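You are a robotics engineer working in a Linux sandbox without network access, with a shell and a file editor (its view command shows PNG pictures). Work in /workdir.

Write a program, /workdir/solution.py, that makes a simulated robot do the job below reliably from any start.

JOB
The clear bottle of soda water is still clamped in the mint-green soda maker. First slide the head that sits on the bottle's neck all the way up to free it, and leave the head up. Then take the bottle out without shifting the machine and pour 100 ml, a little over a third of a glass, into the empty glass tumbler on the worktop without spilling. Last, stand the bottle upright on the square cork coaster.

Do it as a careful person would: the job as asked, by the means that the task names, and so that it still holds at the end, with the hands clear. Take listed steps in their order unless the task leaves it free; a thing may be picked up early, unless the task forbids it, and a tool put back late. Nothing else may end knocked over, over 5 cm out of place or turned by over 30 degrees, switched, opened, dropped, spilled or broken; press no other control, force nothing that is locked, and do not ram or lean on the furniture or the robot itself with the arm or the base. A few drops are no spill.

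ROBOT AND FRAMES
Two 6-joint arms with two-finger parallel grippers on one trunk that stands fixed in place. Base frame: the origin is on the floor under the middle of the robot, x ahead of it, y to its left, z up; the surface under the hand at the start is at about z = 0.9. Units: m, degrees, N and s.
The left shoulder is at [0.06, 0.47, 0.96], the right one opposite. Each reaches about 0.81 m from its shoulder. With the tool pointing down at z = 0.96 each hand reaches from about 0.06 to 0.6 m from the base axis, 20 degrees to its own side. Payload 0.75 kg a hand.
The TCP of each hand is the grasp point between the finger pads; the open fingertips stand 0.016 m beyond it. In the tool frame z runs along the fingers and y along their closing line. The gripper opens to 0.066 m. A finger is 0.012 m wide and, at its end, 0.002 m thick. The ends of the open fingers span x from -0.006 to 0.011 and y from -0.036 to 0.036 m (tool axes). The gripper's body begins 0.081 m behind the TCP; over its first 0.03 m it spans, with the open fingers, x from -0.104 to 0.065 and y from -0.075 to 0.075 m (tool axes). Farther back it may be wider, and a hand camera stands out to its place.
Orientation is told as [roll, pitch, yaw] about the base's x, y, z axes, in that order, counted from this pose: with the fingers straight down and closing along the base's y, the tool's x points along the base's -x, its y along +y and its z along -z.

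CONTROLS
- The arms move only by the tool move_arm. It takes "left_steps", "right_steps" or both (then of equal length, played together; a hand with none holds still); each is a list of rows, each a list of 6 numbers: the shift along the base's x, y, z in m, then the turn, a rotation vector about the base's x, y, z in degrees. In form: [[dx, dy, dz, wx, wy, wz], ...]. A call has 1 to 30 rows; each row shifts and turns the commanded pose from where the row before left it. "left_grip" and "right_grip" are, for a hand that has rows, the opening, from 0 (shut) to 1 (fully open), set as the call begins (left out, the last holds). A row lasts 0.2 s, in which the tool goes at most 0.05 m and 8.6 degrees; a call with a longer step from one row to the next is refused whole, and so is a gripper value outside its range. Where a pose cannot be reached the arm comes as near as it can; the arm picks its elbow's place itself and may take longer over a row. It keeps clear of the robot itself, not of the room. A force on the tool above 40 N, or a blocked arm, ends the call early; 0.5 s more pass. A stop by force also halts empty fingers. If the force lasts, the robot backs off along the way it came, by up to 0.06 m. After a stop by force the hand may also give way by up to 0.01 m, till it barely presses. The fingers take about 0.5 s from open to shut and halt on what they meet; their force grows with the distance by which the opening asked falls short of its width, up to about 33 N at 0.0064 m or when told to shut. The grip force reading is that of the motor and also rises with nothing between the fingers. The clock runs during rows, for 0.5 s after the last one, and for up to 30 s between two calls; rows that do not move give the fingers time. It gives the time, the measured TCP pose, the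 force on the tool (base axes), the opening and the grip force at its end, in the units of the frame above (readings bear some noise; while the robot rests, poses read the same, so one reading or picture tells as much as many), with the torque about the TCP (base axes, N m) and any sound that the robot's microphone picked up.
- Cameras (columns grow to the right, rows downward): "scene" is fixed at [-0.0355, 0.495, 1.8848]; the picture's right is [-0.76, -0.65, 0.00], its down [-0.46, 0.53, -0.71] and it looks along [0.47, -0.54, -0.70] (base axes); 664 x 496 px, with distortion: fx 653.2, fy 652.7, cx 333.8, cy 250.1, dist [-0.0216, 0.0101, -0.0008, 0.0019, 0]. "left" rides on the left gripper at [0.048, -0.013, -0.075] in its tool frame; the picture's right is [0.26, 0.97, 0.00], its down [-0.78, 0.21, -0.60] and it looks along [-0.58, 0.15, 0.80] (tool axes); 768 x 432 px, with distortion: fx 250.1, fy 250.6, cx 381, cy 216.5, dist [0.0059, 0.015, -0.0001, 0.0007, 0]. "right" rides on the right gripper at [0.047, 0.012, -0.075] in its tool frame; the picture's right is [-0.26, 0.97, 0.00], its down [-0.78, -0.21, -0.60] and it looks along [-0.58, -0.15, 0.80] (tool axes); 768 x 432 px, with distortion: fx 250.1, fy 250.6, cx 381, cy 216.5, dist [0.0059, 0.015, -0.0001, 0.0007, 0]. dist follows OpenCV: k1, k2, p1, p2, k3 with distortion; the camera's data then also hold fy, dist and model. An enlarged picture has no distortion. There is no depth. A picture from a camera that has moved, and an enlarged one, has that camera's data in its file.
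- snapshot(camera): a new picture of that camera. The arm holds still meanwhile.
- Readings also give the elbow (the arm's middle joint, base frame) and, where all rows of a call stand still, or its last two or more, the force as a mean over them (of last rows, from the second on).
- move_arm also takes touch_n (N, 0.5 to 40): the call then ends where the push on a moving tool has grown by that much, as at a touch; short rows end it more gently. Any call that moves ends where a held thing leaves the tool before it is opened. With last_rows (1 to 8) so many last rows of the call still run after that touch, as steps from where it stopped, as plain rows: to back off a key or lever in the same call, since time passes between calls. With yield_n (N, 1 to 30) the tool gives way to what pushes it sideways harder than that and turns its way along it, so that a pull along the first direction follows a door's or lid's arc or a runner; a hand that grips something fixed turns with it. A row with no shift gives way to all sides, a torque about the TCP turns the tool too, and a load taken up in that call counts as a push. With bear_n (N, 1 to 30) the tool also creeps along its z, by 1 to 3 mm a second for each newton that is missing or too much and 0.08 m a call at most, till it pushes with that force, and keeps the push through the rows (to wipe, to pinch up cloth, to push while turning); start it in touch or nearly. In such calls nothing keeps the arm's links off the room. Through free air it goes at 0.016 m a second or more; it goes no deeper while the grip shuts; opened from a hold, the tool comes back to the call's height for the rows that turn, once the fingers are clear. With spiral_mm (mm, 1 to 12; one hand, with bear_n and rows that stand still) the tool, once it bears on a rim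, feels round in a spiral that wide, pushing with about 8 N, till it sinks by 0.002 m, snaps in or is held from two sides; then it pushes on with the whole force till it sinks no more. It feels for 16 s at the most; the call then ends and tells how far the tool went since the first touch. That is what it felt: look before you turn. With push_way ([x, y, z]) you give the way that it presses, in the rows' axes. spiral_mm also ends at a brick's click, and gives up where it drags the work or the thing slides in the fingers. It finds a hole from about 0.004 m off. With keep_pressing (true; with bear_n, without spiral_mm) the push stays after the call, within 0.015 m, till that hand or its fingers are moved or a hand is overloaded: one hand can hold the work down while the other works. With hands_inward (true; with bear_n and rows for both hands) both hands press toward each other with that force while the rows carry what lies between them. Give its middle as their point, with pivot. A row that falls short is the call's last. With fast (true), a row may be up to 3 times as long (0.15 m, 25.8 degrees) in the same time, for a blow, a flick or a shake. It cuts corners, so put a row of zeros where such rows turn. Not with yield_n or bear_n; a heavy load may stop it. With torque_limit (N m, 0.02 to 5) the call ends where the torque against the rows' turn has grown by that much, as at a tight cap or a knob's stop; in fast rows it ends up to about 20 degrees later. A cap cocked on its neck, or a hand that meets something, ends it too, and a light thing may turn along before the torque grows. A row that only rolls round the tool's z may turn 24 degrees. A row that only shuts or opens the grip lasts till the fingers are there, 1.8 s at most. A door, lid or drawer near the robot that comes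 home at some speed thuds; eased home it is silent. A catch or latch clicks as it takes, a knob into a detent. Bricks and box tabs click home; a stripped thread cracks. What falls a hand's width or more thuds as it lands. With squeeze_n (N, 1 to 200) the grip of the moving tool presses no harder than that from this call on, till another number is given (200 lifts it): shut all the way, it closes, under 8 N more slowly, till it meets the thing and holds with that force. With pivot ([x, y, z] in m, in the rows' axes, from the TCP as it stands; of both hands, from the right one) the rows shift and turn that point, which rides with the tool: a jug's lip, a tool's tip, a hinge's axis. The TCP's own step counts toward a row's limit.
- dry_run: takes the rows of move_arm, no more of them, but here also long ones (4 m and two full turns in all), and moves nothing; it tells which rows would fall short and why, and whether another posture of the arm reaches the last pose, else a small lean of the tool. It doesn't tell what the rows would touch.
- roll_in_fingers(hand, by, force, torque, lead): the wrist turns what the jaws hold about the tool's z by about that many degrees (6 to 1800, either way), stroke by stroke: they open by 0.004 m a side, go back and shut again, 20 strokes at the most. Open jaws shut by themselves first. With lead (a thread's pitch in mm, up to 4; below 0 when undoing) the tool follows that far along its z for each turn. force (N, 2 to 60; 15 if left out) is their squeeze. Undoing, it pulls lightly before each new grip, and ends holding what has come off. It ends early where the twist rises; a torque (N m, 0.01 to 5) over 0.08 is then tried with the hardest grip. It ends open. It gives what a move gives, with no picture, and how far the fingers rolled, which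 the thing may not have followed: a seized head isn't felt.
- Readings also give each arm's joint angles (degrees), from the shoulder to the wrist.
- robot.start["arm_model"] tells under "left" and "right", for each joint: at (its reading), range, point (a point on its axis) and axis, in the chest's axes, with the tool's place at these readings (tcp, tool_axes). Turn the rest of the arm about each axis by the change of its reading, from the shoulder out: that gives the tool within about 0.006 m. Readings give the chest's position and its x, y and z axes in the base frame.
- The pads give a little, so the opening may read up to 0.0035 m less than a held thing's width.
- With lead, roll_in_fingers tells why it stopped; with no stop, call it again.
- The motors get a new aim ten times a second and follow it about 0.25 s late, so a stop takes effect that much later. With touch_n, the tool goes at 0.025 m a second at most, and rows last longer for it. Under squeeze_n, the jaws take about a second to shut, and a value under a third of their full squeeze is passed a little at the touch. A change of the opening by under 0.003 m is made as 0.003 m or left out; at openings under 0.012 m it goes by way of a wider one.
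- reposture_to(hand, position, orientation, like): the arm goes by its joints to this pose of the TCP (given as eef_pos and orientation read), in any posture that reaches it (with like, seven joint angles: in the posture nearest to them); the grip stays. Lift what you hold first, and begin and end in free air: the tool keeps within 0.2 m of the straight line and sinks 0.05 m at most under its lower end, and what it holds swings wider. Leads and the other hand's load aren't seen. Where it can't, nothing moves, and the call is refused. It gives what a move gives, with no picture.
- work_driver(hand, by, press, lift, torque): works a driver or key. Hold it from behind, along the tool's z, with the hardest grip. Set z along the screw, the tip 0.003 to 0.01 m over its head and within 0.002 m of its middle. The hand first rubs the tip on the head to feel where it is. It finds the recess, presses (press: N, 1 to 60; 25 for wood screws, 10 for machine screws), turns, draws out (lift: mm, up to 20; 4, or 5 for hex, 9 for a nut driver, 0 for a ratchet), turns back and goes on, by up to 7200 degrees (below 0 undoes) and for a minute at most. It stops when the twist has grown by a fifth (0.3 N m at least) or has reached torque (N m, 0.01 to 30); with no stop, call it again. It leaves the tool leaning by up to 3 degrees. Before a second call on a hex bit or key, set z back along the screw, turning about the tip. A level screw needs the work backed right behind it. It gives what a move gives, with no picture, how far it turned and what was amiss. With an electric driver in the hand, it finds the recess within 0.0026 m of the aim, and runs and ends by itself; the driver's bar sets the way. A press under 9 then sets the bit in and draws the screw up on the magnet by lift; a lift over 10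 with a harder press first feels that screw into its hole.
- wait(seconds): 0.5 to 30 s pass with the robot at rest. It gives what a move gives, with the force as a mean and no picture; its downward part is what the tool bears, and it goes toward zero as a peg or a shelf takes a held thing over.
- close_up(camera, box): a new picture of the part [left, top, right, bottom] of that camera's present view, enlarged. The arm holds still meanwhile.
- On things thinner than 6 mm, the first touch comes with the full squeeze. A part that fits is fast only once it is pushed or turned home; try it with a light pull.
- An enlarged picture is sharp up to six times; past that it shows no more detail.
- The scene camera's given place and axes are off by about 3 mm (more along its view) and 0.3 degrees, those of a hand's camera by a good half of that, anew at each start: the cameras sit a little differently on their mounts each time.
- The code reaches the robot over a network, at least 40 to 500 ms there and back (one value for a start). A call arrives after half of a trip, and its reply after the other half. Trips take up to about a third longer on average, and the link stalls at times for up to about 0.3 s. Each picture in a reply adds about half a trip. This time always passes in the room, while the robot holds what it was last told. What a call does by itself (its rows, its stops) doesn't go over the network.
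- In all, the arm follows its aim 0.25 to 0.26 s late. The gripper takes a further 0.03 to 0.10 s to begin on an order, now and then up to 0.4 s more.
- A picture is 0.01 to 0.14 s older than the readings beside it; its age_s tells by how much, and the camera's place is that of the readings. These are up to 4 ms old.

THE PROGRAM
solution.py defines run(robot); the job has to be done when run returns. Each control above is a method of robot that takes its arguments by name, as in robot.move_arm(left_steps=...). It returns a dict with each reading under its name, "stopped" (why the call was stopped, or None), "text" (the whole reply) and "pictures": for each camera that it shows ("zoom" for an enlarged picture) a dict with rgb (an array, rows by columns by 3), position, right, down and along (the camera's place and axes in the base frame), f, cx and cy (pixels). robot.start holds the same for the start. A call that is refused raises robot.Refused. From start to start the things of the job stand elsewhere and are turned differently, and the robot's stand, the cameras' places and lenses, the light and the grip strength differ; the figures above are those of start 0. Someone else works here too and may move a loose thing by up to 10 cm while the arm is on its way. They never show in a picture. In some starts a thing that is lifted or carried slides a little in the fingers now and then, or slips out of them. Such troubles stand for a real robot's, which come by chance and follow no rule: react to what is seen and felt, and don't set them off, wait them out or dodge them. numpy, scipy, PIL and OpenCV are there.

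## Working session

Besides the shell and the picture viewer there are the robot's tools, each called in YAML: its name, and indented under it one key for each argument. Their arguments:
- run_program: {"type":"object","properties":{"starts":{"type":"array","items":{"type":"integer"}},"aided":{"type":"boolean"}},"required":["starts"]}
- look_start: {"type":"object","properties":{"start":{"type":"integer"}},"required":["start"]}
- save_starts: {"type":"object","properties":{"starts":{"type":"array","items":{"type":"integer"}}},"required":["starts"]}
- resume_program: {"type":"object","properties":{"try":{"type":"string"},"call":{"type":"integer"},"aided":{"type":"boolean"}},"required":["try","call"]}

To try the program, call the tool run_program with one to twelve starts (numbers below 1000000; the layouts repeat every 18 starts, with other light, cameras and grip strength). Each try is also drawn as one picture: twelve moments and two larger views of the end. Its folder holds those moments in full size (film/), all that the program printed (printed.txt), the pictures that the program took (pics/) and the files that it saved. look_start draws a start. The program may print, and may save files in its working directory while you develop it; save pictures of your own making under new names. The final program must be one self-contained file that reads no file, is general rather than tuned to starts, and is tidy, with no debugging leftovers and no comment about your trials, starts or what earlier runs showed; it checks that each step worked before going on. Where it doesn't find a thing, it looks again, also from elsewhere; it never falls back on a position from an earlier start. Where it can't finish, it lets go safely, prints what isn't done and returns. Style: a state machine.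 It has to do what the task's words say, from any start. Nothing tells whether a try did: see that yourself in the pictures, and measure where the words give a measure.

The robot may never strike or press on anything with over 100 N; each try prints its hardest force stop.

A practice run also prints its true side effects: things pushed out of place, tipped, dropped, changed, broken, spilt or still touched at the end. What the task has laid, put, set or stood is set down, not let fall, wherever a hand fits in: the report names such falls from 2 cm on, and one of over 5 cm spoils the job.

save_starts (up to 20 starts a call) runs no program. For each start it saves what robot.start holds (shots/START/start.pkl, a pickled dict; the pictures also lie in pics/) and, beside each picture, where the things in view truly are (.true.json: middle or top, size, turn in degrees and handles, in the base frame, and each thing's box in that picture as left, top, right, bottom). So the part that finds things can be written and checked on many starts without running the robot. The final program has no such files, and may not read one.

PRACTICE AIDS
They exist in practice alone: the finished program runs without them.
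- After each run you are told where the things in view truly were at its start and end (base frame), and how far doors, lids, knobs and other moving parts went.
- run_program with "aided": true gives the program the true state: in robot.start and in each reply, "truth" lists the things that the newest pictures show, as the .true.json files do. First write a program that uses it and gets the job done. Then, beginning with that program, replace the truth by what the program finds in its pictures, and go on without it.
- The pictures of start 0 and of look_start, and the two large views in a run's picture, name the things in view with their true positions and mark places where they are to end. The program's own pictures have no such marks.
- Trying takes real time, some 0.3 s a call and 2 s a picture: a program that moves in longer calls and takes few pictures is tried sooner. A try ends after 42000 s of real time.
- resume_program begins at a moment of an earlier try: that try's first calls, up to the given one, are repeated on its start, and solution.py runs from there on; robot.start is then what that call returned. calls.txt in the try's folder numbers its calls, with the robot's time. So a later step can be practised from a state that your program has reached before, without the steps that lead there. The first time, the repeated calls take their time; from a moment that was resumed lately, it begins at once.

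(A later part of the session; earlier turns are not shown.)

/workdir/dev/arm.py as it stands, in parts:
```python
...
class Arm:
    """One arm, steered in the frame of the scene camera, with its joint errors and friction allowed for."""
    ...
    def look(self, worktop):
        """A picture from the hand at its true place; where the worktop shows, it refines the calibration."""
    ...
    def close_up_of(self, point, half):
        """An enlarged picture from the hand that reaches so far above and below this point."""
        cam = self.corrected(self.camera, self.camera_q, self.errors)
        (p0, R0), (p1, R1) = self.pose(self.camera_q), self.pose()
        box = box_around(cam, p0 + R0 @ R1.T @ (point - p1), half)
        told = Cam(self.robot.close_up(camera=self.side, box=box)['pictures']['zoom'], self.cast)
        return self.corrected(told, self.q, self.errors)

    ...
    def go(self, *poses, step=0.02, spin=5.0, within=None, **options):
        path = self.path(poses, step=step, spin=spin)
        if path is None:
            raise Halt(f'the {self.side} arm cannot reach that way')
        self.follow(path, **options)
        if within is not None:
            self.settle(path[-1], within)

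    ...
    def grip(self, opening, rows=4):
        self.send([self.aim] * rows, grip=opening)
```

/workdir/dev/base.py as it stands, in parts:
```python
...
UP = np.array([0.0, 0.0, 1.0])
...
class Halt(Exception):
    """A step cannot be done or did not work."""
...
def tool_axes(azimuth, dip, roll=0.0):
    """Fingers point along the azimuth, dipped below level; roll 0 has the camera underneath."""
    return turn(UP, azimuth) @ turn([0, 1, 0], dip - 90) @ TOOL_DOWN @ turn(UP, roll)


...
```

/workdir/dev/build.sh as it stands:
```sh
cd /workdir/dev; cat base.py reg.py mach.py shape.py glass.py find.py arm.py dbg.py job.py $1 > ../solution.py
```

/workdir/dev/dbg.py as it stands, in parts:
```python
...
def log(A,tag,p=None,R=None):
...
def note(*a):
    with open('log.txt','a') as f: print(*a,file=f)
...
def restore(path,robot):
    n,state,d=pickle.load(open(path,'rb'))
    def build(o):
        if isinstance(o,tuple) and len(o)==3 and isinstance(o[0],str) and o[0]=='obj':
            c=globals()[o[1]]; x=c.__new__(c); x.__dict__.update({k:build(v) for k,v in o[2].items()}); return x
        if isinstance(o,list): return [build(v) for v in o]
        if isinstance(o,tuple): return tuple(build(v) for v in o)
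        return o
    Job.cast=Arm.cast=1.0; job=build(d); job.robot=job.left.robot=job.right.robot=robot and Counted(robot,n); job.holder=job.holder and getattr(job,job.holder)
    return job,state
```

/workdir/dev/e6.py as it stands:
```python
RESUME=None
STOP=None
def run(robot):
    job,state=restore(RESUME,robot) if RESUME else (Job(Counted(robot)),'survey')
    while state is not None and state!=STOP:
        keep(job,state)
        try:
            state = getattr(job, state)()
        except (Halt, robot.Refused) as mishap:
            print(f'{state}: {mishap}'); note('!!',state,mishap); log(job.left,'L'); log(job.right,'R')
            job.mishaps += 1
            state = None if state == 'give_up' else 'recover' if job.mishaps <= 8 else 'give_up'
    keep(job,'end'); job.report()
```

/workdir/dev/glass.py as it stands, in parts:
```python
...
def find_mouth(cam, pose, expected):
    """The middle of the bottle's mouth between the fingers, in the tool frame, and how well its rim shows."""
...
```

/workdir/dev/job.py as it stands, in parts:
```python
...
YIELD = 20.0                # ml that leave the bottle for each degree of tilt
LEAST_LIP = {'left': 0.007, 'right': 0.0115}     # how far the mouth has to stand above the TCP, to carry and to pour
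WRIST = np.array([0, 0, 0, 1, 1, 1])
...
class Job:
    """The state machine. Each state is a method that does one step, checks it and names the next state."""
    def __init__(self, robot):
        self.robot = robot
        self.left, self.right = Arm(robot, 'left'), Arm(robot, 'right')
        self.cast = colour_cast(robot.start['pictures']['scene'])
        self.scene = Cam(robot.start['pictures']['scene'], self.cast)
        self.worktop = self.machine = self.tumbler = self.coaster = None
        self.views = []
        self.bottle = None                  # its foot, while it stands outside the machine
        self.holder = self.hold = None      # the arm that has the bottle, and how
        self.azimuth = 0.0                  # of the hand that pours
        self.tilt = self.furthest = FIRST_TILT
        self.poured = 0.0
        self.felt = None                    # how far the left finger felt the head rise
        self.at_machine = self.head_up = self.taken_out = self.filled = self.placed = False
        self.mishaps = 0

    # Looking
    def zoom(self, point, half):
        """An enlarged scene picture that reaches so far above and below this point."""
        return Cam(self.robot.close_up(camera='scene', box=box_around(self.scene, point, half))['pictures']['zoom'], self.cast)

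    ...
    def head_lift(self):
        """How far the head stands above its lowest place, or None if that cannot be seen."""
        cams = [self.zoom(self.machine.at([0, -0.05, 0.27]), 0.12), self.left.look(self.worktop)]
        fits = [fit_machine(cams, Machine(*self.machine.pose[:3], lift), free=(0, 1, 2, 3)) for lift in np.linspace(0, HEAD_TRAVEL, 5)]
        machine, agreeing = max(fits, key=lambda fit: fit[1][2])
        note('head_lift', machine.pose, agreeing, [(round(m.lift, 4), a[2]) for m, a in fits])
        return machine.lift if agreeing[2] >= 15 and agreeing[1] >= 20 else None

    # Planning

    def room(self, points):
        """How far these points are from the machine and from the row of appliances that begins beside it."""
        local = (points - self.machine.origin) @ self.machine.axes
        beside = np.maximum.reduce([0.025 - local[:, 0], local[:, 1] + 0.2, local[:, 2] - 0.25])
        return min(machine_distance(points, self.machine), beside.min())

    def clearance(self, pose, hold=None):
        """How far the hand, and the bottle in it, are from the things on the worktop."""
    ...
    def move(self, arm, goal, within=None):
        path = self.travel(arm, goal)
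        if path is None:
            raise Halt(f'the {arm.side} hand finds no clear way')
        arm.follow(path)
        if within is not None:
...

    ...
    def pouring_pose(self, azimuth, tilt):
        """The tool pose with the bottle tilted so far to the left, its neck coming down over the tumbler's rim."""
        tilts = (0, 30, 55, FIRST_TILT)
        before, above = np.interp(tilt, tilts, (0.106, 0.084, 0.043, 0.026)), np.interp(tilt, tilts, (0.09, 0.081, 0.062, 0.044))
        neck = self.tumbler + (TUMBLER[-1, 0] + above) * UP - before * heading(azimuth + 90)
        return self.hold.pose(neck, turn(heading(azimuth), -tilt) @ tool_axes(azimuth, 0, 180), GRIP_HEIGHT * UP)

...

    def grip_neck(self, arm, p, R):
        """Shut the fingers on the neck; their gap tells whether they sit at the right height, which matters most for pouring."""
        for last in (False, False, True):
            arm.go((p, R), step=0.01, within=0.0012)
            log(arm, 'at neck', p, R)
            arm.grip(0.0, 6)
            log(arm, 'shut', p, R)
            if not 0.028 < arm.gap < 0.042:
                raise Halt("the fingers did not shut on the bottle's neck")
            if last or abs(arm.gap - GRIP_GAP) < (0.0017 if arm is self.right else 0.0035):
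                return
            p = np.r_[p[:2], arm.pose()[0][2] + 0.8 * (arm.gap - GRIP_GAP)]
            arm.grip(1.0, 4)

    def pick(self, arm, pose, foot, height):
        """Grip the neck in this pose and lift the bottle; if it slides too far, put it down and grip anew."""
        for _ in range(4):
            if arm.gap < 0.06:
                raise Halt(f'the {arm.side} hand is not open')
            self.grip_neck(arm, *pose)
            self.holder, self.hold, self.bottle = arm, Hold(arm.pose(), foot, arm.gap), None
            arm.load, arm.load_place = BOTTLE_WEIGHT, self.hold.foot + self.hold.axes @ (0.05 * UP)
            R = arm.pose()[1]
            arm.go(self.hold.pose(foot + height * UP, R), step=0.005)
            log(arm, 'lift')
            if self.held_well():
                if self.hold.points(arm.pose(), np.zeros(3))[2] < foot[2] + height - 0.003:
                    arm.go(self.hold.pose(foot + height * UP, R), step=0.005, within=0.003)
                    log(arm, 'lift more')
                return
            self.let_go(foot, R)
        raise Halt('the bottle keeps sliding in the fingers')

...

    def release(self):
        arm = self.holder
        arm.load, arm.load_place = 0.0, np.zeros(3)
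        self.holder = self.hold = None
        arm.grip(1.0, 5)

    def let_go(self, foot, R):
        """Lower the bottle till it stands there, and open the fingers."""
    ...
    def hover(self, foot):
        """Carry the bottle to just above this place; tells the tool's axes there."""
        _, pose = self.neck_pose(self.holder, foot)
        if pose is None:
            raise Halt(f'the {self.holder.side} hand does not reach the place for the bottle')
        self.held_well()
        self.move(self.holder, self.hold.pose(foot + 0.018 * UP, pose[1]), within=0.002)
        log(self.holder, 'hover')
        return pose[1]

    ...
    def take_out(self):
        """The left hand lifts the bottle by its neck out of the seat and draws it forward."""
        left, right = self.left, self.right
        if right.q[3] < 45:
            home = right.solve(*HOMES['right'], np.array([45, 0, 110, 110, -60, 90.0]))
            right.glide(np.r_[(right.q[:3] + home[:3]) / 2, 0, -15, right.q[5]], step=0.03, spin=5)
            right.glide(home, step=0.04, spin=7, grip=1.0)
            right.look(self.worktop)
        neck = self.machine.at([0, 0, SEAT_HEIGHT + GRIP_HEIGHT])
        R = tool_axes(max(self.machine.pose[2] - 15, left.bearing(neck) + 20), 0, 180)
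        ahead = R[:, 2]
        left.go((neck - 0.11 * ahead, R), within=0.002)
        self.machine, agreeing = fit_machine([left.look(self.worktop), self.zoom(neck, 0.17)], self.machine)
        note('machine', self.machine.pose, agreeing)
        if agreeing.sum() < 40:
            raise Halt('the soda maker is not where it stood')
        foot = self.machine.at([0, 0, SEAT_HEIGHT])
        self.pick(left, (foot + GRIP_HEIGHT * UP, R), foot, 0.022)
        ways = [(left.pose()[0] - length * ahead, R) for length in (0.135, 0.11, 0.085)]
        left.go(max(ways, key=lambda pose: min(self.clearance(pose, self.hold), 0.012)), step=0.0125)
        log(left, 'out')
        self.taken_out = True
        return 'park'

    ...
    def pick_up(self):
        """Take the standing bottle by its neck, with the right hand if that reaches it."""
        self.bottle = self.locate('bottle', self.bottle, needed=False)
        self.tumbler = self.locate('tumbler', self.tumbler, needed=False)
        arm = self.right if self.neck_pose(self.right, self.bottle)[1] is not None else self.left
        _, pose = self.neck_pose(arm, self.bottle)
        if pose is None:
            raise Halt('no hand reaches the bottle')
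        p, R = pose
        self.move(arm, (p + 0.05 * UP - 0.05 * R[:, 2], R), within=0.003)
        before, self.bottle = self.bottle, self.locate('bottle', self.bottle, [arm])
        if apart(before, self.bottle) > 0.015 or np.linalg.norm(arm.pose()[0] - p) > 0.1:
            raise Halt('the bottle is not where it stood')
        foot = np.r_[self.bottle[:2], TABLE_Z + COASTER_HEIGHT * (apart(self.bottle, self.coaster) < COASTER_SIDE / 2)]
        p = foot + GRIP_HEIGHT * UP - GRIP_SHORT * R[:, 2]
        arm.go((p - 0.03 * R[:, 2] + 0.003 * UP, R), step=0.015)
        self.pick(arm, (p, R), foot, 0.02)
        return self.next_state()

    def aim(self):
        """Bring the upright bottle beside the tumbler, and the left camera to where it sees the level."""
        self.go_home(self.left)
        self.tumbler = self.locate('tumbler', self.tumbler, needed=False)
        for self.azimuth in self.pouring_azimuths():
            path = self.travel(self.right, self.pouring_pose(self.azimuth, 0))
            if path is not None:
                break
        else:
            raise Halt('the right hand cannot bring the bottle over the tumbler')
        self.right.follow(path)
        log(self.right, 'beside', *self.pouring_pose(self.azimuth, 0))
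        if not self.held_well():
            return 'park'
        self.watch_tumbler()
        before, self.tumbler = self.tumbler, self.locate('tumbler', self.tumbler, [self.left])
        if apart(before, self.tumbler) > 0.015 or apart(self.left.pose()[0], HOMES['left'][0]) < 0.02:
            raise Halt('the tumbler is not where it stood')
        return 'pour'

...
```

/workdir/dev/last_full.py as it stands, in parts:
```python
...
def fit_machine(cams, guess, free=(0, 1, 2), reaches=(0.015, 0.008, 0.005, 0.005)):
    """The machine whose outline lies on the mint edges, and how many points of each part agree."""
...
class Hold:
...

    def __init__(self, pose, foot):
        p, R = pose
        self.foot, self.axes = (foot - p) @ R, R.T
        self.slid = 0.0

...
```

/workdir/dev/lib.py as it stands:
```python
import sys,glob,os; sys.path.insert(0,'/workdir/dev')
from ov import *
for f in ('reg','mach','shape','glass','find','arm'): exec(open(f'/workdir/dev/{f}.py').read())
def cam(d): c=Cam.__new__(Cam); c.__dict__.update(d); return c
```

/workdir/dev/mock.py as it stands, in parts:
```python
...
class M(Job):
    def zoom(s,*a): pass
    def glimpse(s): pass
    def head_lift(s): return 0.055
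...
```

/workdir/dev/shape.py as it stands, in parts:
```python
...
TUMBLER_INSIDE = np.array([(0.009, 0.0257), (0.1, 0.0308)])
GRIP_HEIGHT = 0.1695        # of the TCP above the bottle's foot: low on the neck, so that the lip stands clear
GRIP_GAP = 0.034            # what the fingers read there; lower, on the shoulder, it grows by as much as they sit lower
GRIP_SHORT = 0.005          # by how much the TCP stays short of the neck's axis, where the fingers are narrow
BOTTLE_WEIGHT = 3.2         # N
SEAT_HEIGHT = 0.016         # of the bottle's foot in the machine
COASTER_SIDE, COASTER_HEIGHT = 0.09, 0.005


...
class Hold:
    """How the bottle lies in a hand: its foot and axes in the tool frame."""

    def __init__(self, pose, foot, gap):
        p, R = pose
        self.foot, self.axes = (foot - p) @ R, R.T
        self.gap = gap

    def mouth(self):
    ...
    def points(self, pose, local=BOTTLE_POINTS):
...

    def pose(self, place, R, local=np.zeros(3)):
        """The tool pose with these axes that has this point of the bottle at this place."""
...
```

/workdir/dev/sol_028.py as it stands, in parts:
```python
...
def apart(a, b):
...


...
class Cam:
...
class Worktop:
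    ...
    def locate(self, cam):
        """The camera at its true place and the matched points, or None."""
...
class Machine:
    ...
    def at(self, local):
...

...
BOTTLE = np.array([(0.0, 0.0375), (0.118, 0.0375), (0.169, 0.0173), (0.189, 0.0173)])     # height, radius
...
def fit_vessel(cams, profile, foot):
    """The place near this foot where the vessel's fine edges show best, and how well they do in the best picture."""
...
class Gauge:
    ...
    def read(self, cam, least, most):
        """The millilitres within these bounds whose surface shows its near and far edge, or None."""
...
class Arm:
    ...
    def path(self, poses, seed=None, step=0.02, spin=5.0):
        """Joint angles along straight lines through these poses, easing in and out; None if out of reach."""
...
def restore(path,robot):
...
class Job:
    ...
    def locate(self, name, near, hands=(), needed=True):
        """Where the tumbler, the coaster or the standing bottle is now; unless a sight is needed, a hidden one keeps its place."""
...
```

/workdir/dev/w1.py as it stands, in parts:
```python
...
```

resume_program:
  try: "runs/027_start17"
  call: 297
  aided: true

```text
start 17: the program ran to its end; ended at 847 s after 228 calls; force stops 0; side effects: none; picture: runs/029_start17/film.png
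truly, at the start (base frame, m): soda maker head middle [0.511, 0.15, 1.139], slid to 0.055 (shut 0.0, open 0.055); soda bottle middle [0.511, 0.165, 1.01], turned 90.0 degrees; tumbler middle [0.444, -0.067, 0.95], turned -105.0 degrees; cork coaster middle [0.385, -0.319, 0.902], turned -139.0 degrees; kitchen scale tare button middle [0.374, 0.255, 0.919], slid to -0.0 (shut 0.0, open 0.002); kitchen scale middle [0.46, 0.31, 0.909], turned -90.0 degrees; stand mixer beater middle [0.55, 0.7, 1.031], turned to 0.0 degrees (shut 0.0, open 180.0); mixer bowl middle [0.55, 0.682, 1.016], turned -90.0 degrees; stand mixer head middle [0.631, 0.7, 1.186], turned to -0.0 degrees (shut 0.0, open 50.0); slow cooker heat dial middle [0.543, -0.2, 0.952], turned to 210.0 degrees (shut 210.0, open 0.0); sandwich press plate middle [0.643, -0.65, 0.993], turned to -0.0 degrees (shut 0.0, open 100.0)
truly, at the end (base frame, m): soda maker head middle [0.512, 0.15, 1.193], slid to 0.0006 (shut 0.0, open 0.055); soda bottle middle [0.373, 0.026, 0.994], turned 101.0 degrees; tumbler middle [0.444, -0.067, 0.95], turned -105.0 degrees; cork coaster middle [0.385, -0.319, 0.902], turned -139.0 degrees; soda maker middle [0.512, 0.115, 1.065], turned -180.0 degrees; soda gas button middle [0.512, 0.05, 1.234], slid to -0.0 (shut 0.0, open 0.003); kitchen scale tare button middle [0.374, 0.255, 0.919], slid to -0.0 (shut 0.0, open 0.002); slow cooker heat dial middle [0.543, -0.2, 0.952], turned to 210.0 degrees (shut 210.0, open 0.0); kitchen scale middle [0.46, 0.31, 0.909], turned -90.0 degrees; napkin drawer middle [0.498, 0.09, 0.749], slid to 0.0 (shut 0.0, open 0.35); slow cooker lid middle [0.673, -0.2, 1.105], turned -90.0 degrees; slow cooker middle [0.673, -0.2, 0.99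], turned -90.0 degrees; lid middle [0.75, 0.17, 1.034], turned -90.0 degrees; flakes jar middle [0.75, 0.17, 0.969], turned -90.0 degrees
truly, parts that move: soda maker head slides from 0 (shut) to 55 (open) mm: 55 at the start, -0 to 55 on the way, 0.6 at the end; kitchen scale tare button slides from 0 (shut) to 2 (open) mm: -0 at the start, -0 to -0 on the way, -0 at the end; stand mixer beater turns from 0 (shut) to 180 (open) degrees: 0 at the start, 0 to 0 on the way, 0 at the end; stand mixer head turns from 0 (shut) to 50 (open) degrees: -0 at the start, -0 to -0 on the way, -0 at the end; slow cooker heat dial turns from 210 (shut) to 0 (open) degrees: 210 at the start, 210 to 210 on the way, 210 at the end; sandwich press plate turns from 0 (shut) to 100 (open) degrees: -0 at the start, -0 to -0 on the way, -0 at the end; soda gas button slides from 0 (shut) to 3 (open) mm: -0 at the start, -0 to -0 on the way, -0 at the end; napkin drawer slides from 0 (shut) to 350 (open) mm: 0 at the start, 0 to 0 on the way, 0 at the end
```

```bash
cd /workdir; grep '^cycle' runs/029_start17/log.txt; for d in runs/028_*; do echo $d $(grep '^shut\|^lift\|^out\|^hover\|^beside\|^tilted\|^upright\|^touch' $d/log.txt | sed 's/\(^[a-z]\)[a-z ]*:.*gap=0.0\([0-9]*\).*/\1\2/; s/\(^[a-z]\)[a-z ]*:.*gap=0.0 .*/\1X/' | tr '\n' ' '); done
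```

```text
cycle 0 cone gap 35.8 35.5 32.8 slid 0.7 3.7 tilt 1 force 26.7
cycle 1 neck gap 32.8 32.8 32.8 slid -1.5 -1.4 tilt 1 force 27.0
cycle 2 cone gap 34.6 34.6 33.0 slid -0.5 1.8 tilt 0 force 26.3
cycle 3 neck gap 32.8 32.8 32.8 slid -1.7 -1.4 tilt 0 force 27.3
cycle 4 cone gap 35.5 the right arm was stopped: stopped in row 4 (right hand): the held thing left the tool; th
cycle 5 neck gap 32.8 32.8 32.8 slid -1.3 -1.7 tilt 2 force 26.9
cycle 6 cone gap 35.0 32.9 32.9 slid 4.0 2.8 tilt 1 force 27.1
cycle 7 neck gap 33.6 32.9 32.9 slid 0.8 1.0 tilt 1 force 26.8
cycle 8 cone gap 35.0 32.9 32.9 slid 1.9 1.9 tilt 0 force 27.1
cycle 9 neck gap 32.8 32.8 32.8 slid -0.9 -1.4 tilt 1 force 27.0
cycle 10 cone gap 36.1 32.9 32.6 slid 5.0 9.1 tilt 1 force 25.8
cycle 11 neck gap 32.8 32.8 32.8 slid -0.5 -0.2 tilt 0 force 27.2
cycle 12 cone gap 35.5 32.9 32.9 slid 4.1 3.3 tilt 1 force 26.5
cycle 13 neck gap 32.8 32.5 32.5 slid 4.8 4.5 tilt 1 force 27.3
cycle 14 cone gap 38.6 33.0 32.9 slid 7.7 7.4 tilt 0 force 26.7
cycle 15 neck gap 32.8 32.8 32.8 slid -2.0 -1.4 tilt 1 force 27.1
cycle 16 cone gap 35.0 29.0 28.9 slid 26.6 25.5 tilt 1 force 26.8
cycle 17 neck gap 32.8 32.8 32.8 slid 0.6 -0.4 tilt 1 force 27.5
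cycle 18 cone gap 34.3 33.0 32.8 slid 0.8 6.0 tilt 1 force 22.2
cycle 19 neck gap 32.8 32.8 32.8 slid -0.7 -0.8 tilt 1 force 26.7
runs/028_start0 s36 l357 o325 h325 t325 s333 l333 s367 s362 s348 l348 b348 t345 outline 1.0 outline 0.94 outline 0.99 outline 0.98 outline 0.97 outline 0.83 outline 0.94 outline 0.94 outline 0.93 outline 0.86 outline 0.86 u335 h335 t335
runs/028_start1 s353 l353 o353 h353 t353 s357 s346 l342 b342 t338 outline 0.94 outline 0.94 outline 0.94 outline 0.94 outline 0.96 outline 0.95 outline 0.89 outline 0.87 outline 0.87 outline 0.88 outline 0.9 outline 0.84 u338 h338 t338
runs/028_start10 s343 l343 o343 h342 t342 s343 l343 b343 t342 outline 0.9 outline 0.9 outline 0.87 outline 0.88 outline 0.83 outline 0.78 outline 0.77 outline 0.83 outline 0.8 outline 0.8 outline 0.8 outline 0.72 u342 h342 t342
runs/028_start11 s372 l372 o372 h372 t372 s376 s352 l352 b352 t348 outline 0.99 outline 0.97 outline 1.02 outline 1.01 outline 1.02 outline 1.01 outline 0.99 outline 0.91 outline 0.93 outline 0.89 outline 0.88 outline 0.86 outline 0.85 outline 0.79 outline 0.78 outline 0.86 u344 h344 t344
runs/028_start14 s367 l367 o367 h328 t328 s382 s339 l339 b339 t331 outline 0.65 outline 0.92 outline 0.86 outline 0.88 outline 0.85 outline 0.94 outline 0.91 outline 0.75 outline 0.78 outline 0.79 outline 0.83 outline 0.76 u328 h328 t328
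runs/028_start15 s35 l35 o35 h35 t35 s353 l347 b344 t344 outline 0.95 outline 0.92 outline 0.96 outline 0.95 outline 0.96 outline 0.89 outline 0.87 outline 0.83 outline 0.83 outline 0.9 outline 0.89 u338 h338 t338
runs/028_start16 s336 l328 o328 h322 t322 s357 s345 l345 b345 t342 outline 0.98 outline 1.01 outline 1.07 outline 1.1 outline 1.08 outline 1.05 outline 1.04 outline 1.04 outline 1.11 outline 1.11 outline 1.11 u339 h336 t336
runs/028_start17 s344 l307 l307
runs/028_start28 s354 l354 o354 h308 t308 s359 s335 l335 b335 t313 outline 0.77 outline 0.87 outline 0.87 outline 0.9 outline 0.86 outline 0.86 outline 0.87 outline 0.77 outline 0.75 outline 0.85 outline 0.77 outline 0.74 outline 0.75 outline 0.73 u311 h311 t311
runs/028_start5 s335 l31 s335 l335 o335 h326 t326 s344 l344 b344 t344 outline 0.95 outline 0.8 outline 0.9 outline 0.98 outline 0.99 outline 0.94 outline 0.66 outline 0.56 outline 0.57 outline 0.56 outline 0.56 outline 0.58 u342 h342 t34
runs/028_start7 s36 s371 l371 o371 h371 t371 s363 s345 l341 b338 t335 outline 1.0 outline 0.98 outline 0.95 outline 0.91 outline 0.9 outline 0.81 outline 0.65 outline 0.73 outline 0.73 outline 0.75 outline 0.76 outline 0.74 u334 h333 t333
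runs/028_start8 s347 l347 o347 h347 t347 s343 l343 b343 t343 outline 1.0 outline 1.04 outline 1.04 outline 1.03 outline 1.07 outline 1.09 outline 1.01 outline 0.99 outline 1.01 outline 1.06 outline 1.05 u34 h34 t34
```

```bash
cd /workdir; ls runs/028_start17/cams_*bottle* | head -5; cat > dev/x6.py <<'E'
exec(open('/workdir/dev/sol_028.py').read())
import sys,glob,json
def cam(d): c=Cam.__new__(Cam); c.__dict__.update(d); return c
def load(path):
    d=json.load(open(path[:-4]+'.json')); d['rgb']=cv2.imread(path)[...,::-1].copy(); return Cam(d)
G=((0,0,0.016),(-0.015,0,0.026),(-0.04,0,0.026),(-0.015,0,0.016),(-0.04,0,0.016))
def tr(cams,m): return ' '.join('%s%.2f'%(((f-m.origin)*1000).round().astype(int),q) for f,q in (fit_vessel(cams,BOTTLE,m.at(g)) for g in G))
job,_=restore('runs/028_start17/state_70_pick_up.pkl',None)
fs=sorted(glob.glob('runs/028_start17/cams_*bottle.pkl'),key=lambda f:int(f.split('_')[-2]))[:4]
for f in fs:
    name,cs,near,places,T=pickle.load(open(f,'rb')); print(len(cs),tr([cam(c) for c in cs],job.machine))
for s in (17,5,7,0,1,14,28):
    d=f'runs/028_start{s}'; job,_=restore(glob.glob(d+'/state_*_take_out.pkl')[0],None)
    ps=sorted(glob.glob(d+'/pics/*.png'))
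    for a,b in zip(ps,ps[1:]):
        if 'left' in a and 'zoom' in b:
            c=load(a)
            if abs(c.pos[2]-1.133)<.02 and apart(c.pos,job.machine.origin)<.21:
                r=job.worktop.locate(c)
                print(s,r is not None,tr([r[0] if r else c,load(b)],job.machine)); print('   scene',tr([load(b)],job.machine))
E
python3 dev/x6.py | tr -s ' '; python3 dev/w1.py $(ls runs/028_start17/cams_*bottle.pkl | sort -t_ -k3 -n | head -2)
```

```text
runs/028_start17/cams_101_bottle.pkl
runs/028_start17/cams_107_bottle.pkl
runs/028_start17/cams_115_bottle.pkl
runs/028_start17/cams_118_bottle.pkl
runs/028_start17/cams_125_bottle.pkl
1 [-17 -2 16]0.52 [-27 3 26]0.65 [-26 3 26]0.66 [-19 0 16]0.67 [-23 1 16]0.45
3 [-15 -1 16]0.55 [-26 3 26]0.69 [-26 3 26]0.67 [-19 1 16]0.69 [-23 1 16]0.42
2 [-16 -1 16]0.49 [-27 3 26]0.61 [-26 3 26]0.62 [-19 0 16]0.62 [-23 1 16]0.39
3 [-17 -2 16]0.53 [-26 3 26]0.67 [-27 3 26]0.66 [-19 1 16]0.69 [-23 1 16]0.41
17 True [ 6 -2 16]0.61 [ 0 1 26]0.29 [-26 -1 26]0.22 [ 0 1 16]0.44 [-24 -1 16]0.11
 scene [ 0 0 16]0.45 [-9 4 26]0.36 [-26 -1 26]0.22 [ 0 0 16]0.45 [-24 -1 16]0.11
5 True [ 0 1 16]0.45 [ 0 1 26]0.54 [-23 2 26]0.13 [ 0 1 16]0.48 [-32 -16 16]0.03
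 scene [ 2 -6 16]0.52 [ 0 2 26]0.54 [-33 -9 26]0.03 [ 0 1 16]0.48 [-32 -16 16]0.03
5 True [ 3 0 16]0.49 [ 2 2 26]0.48 [-23 0 26]0.12 [ 2 0 16]0.46 [-26 11 16]0.05
 scene [ 4 -7 16]0.49 [ 1 4 26]0.39 [-32 -16 26]0.02 [ 2 -5 16]0.34 [-26 11 16]0.05
7 True [ 1 0 16]0.55 [-4 4 26]0.58 [-23 13 26]0.18 [ 1 0 16]0.58 [-23 10 16]0.15
 scene [ 0 1 16]0.57 [-4 4 26]0.58 [-23 14 26]0.19 [ 0 1 16]0.58 [-23 11 16]0.15
7 True [ 4 1 16]0.57 [-4 4 26]0.48 [-26 14 26]0.22 [-1 1 16]0.54 [-23 10 16]0.19
 scene [-1 1 16]0.54 [-4 4 26]0.48 [-25 14 26]0.23 [-1 1 16]0.54 [-23 11 16]0.22
0 True [ 1 0 16]0.61 [-7 5 26]0.57 [-24 13 26]0.21 [ 0 0 16]0.61 [-25 14 16]0.13
 scene [ 0 1 16]0.62 [-7 5 26]0.57 [-23 14 26]0.21 [ 0 1 16]0.62 [-25 14 16]0.13
1 True [ 0 0 16]0.54 [-4 6 26]0.43 [-24 9 26]0.17 [ 0 1 16]0.52 [-35 15 16]0.05
 scene [-1 1 16]0.48 [-4 5 26]0.42 [-24 13 26]0.01 [ 0 1 16]0.49 [-25 17 16]0.03
14 False [ 2 1 16]0.31 [-11 4 26]0.28 [-34 2 26]0.07 [ 2 2 16]0.31 [-49 15 16]0.07
 scene [ 2 1 16]0.31 [-11 4 26]0.28 [-36 1 26]0.05 [ 2 2 16]0.31 [-49 15 16]0.07
28 True [ 0 1 16]0.57 [-8 4 26]0.50 [-23 6 26]0.23 [ 0 1 16]0.57 [-42 17 16]0.14
 scene [ 0 1 16]0.57 [-8 4 26]0.50 [-23 6 26]0.23 [ 0 0 16]0.55 [-42 17 16]0.14
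```

```bash
cd /workdir; cp dev/job.py dev/job_028.py; python3 - <<'E'
def sub(f,a,b,n=1):
    s=open('dev/'+f).read(); assert s.count(a)>=1,(f,a); assert n==0 or s.count(a)==n,(f,a,s.count(a)); open('dev/'+f,'w').write(s.replace(a,b))
def between(f,a,b,new):
    s=open('dev/'+f).read(); i=s.index(a); j=s.index(b,i); open('dev/'+f,'w').write(s[:i]+new+s[j:])
between('shape.py',"GRIP_HEIGHT =","GRIP_SHORT =",'''NECK_HEIGHT = BOTTLE[2, 0]
LIP = 0.013                 # by how much the mouth stands above the TCP; more, and the fingers wedge on the shoulder
GRIP_HEIGHT = BOTTLE[-1, 0] - LIP
''')
sub('shape.py',"""SEAT_HEIGHT = 0.016         # of the bottle's foot in the machine
""","""SEAT_HEIGHT = 0.016         # of the bottle's foot in the machine
RING_HEIGHT = 0.026         # of the ring round that seat
""")
sub('shape.py',"def __init__(self, pose, foot, gap):","def __init__(self, pose, foot):")
sub('shape.py',"        self.gap = gap\n","        self.shown = None       # how well its mouth showed when it was gripped\n")
sub('job.py',"LEAST_LIP = {'left': 0.007, 'right': 0.0115}  ","LEAST_LIP = {'left': 0.007, 'right': 0.009}   ")
sub('job.py',"tool_axes(azimuth, 0, 180), GRIP_HEIGHT * UP)","tool_axes(azimuth, 0, 180), NECK_HEIGHT * UP)")
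between('job.py',"    def grip_neck(","    def release(",'''    def grip_neck(self, arm, pose, foot):
        """Shut the fingers on the straight part of the neck; tells how they hold the bottle."""
        p, R = pose
        for last in (False, False, True):
            arm.go((p, R), step=0.01, within=0.0012)
            log(arm, 'at neck', p, R)
            arm.grip(0.0, 6)
            log(arm, 'shut', p, R)
            if not 0.027 < arm.gap < 0.042:
                raise Halt("the fingers did not shut on the bottle's neck")
            hold = Hold(arm.pose(), foot)
            self.sight_mouth(arm, hold)
            too_low = hold.mouth()[0] - LIP
            if last or abs(too_low) < 0.0018:
                return hold
            p = np.r_[p[:2], arm.pose()[0][2] + 0.8 * too_low]
            arm.grip(1.0, 4)

    def pick(self, arm, pose, foot, height):
        """Grip the neck in this pose and lift the bottle; if it slides too far, put it down and grip anew."""
        for _ in range(4):
            if arm.gap < 0.06:
                raise Halt(f'the {arm.side} hand is not open')
            self.hold = self.grip_neck(arm, pose, foot)
            self.holder, self.bottle = arm, None
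            arm.load, arm.load_place = BOTTLE_WEIGHT, self.hold.foot + self.hold.axes @ (0.05 * UP)
            R = arm.pose()[1]
            arm.go(self.hold.pose(foot + height * UP, R), step=0.005)
            log(arm, 'lift')
            if self.held_well():
                if abs(self.hold.points(arm.pose(), np.zeros(3))[2] - foot[2] - height) > 0.004:
                    arm.go(self.hold.pose(foot + height * UP, R), step=0.005, within=0.003)
                    log(arm, 'lift more')
                return
            self.let_go(foot, R)
        raise Halt('the bottle keeps sliding in the fingers')

    def held_well(self):
        """Whether the bottle still stands high enough in the fingers."""
        if self.holder.gap < 0.02:
            raise Halt('the bottle has slipped out of the fingers')
        return self.sight_mouth(self.holder, self.hold) and self.hold.mouth()[0] > LEAST_LIP[self.holder.side]

''')
sub('job.py',"""    # Planning
""",'''    def sight_mouth(self, arm, hold):
        """Bring the hold up to date by the height of the mouth; false if that has sunk out of sight between the fingers."""
        p, R = arm.pose()
        mouth, quality = find_mouth(arm.close_up_of(p + R @ [0.012, 0, 0], 0.025), (p, R), hold.mouth())
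        note('mouth', (mouth * 1000).round(1), round(quality, 2), (hold.mouth() * 1000).round(1), arm.gap)
        if quality > 0.3:
            hold.foot = hold.foot + (mouth[0] - hold.mouth()[0]) * hold.axes[:, 2]
        if hold.shown is None:
            hold.shown = quality
        return quality > min(0.3, 0.6 * hold.shown)

    def foot_in_machine(self, cams):
        """Where the bottle stands in the machine: in its seat, or on the seat's ring after a slip; None if it is not seen there."""
        seat = self.machine.at([0, 0, SEAT_HEIGHT])
        foot, quality = fit_vessel(cams, BOTTLE, self.machine.at([-0.028, 0, RING_HEIGHT]))
        note('ring', foot, quality)
        if quality > 0.4 and apart(foot, seat) > 0.015:
            return foot
        foot, quality = fit_vessel(cams, BOTTLE, seat)
        note('seat', foot, quality)
        return seat if quality > 0.3 and apart(foot, seat) < 0.015 else None

    # Planning
''')
sub('job.py',"""        self.machine, agreeing = fit_machine([left.look(self.worktop), self.zoom(neck, 0.17)], self.machine)
""","""        cams = [left.look(self.worktop), self.zoom(neck, 0.17)]
        self.machine, agreeing = fit_machine(cams, self.machine)
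""")
sub('job.py',"""        foot = self.machine.at([0, 0, SEAT_HEIGHT])
        self.pick(""","""        foot = self.foot_in_machine(cams)
        if foot is None:
            foot = self.machine.at([0, 0, SEAT_HEIGHT])
        self.pick(""")
sub('job.py',"""        self.bottle = self.locate('bottle', self.bottle, needed=False)
""","""        if not self.taken_out and self.foot_in_machine([self.zoom(self.machine.at([0, 0, 0.1]), 0.17)]) is not None:
            self.bottle = None
            return 'take_out'
        self.bottle = self.locate('bottle', self.bottle, needed=False)
""")
sub('job.py',"""        self.pick(arm, (p, R), foot, 0.02)
""","""        self.pick(arm, (p, R), foot, 0.02)
        self.taken_out = True
""")
sub('job.py',"""        if not self.held_well():
            return 'park'
""","""        if not self.held_well() and self.regrips < 2:
            self.regrips += 1
            return 'park'
""")
sub('job.py',"        self.mishaps = 0\n","        self.mishaps = self.regrips = 0\n")
sub('job.py',"""        self.held_well()
        self.move(self.holder""","""        self.move(self.holder""")
sub('dbg.py',"Job.cast=Arm.cast=1.0;","Job.cast=Arm.cast=1.0; Job.regrips=0; Hold.shown=0.5;")
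E
sed -i 's/^    def glimpse(s): pass/    def glimpse(s): pass\n    def sight_mouth(s,a,h): return True\n    def foot_in_machine(s,c): return None/' dev/mock.py
grep -n "GRIP_GAP\|GRIP_HEIGHT\|\.slid\|hold.gap" dev/{job,shape,glass,find,arm}.py; sh dev/build.sh e6.py;  (timeout 550 python3 dev/mock.py 18 > /tmp/m1 2>&1 &  NOD=1 timeout 550 python3 dev/mock.py 36 tumbler > /tmp/m2 2>&1 ; wait); cat /tmp/m1 /tmp/m2 | cut -c1-200
```

```text
dev/job.py:163:            pose = foot + GRIP_HEIGHT * UP - GRIP_SHORT * R[:, 2], R
dev/job.py:477:        neck = self.machine.at([0, 0, SEAT_HEIGHT + GRIP_HEIGHT])
dev/job.py:489:        self.pick(left, (foot + GRIP_HEIGHT * UP, R), foot, 0.022)
dev/job.py:523:        p = foot + GRIP_HEIGHT * UP - GRIP_SHORT * R[:, 2]
dev/shape.py:8:GRIP_HEIGHT = BOTTLE[-1, 0] - LIP
0 [-0.04 -0.25] True ml 97 az 0 -35  q3 100 ['r0/0.06']  3s
1 [-0.17 -0.15] True ml 97 az 10 -35  q3 61 ['l0.305/0']  3s
2 [-0.08 -0.24] True ml 96 az 0 -35  q3 75 ['l0/0.06']  3s
3 [-0.07 -0.25] True ml 97 az 0 -35  q3 70 ['r0/0.06']  3s
4 [-0.04 -0.25] True ml 97 az 0 -35  q3 102 ['r0/0.06']  3s
5 [-0.13 -0.15] True ml 99 az 0 -35  q3 60 ['r0.305/0']  2s
6 [-0.13 -0.25] True ml 94 az 0 -35  q3 72 ['r0/0.09']  3s
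7 [-0.04 -0.31] True ml 97 az 0 -35  q3 85 ['r0/0.06']  3s
8 [-0.14 -0.22] True ml 98 az 0 -35  q3 84 ['r0/0.09']  2s
9 [-0.14 -0.29] True ml 100 az 0 -35  q3 92 ['r0.305/0']  2s
10 [-0.12 -0.2 ] True ml 93 az 0 -35  q3 62 ['l0/0.09']  3s
11 [-0.17 -0.2 ] True ml 99 az 0 -35  q3 67 ['l0.305/0']  3s
12 [-0.05 -0.27] True ml 99 az 0 -35  q3 105 ['r0/0.06']  3s
13 [-0.09 -0.28] True ml 98 az 0 -35  q3 105 ['r0/0.09']  3s
14 [-0.15 -0.15] True ml 97 az 0 -35  q3 63 ['l0/0.12']  3s
15 [-0.16 -0.17] True ml 99 az 0 -35  q3 67 ['r0/0.12']  3s
16 [-0.12 -0.16] True ml 97 az 0 -35  q3 80 ['l0/0.09']  3s
17 [-0.07 -0.23] True ml 99 az 0 -35  q3 100 ['r0/0.06']  3s
failed 0
failed 0
```

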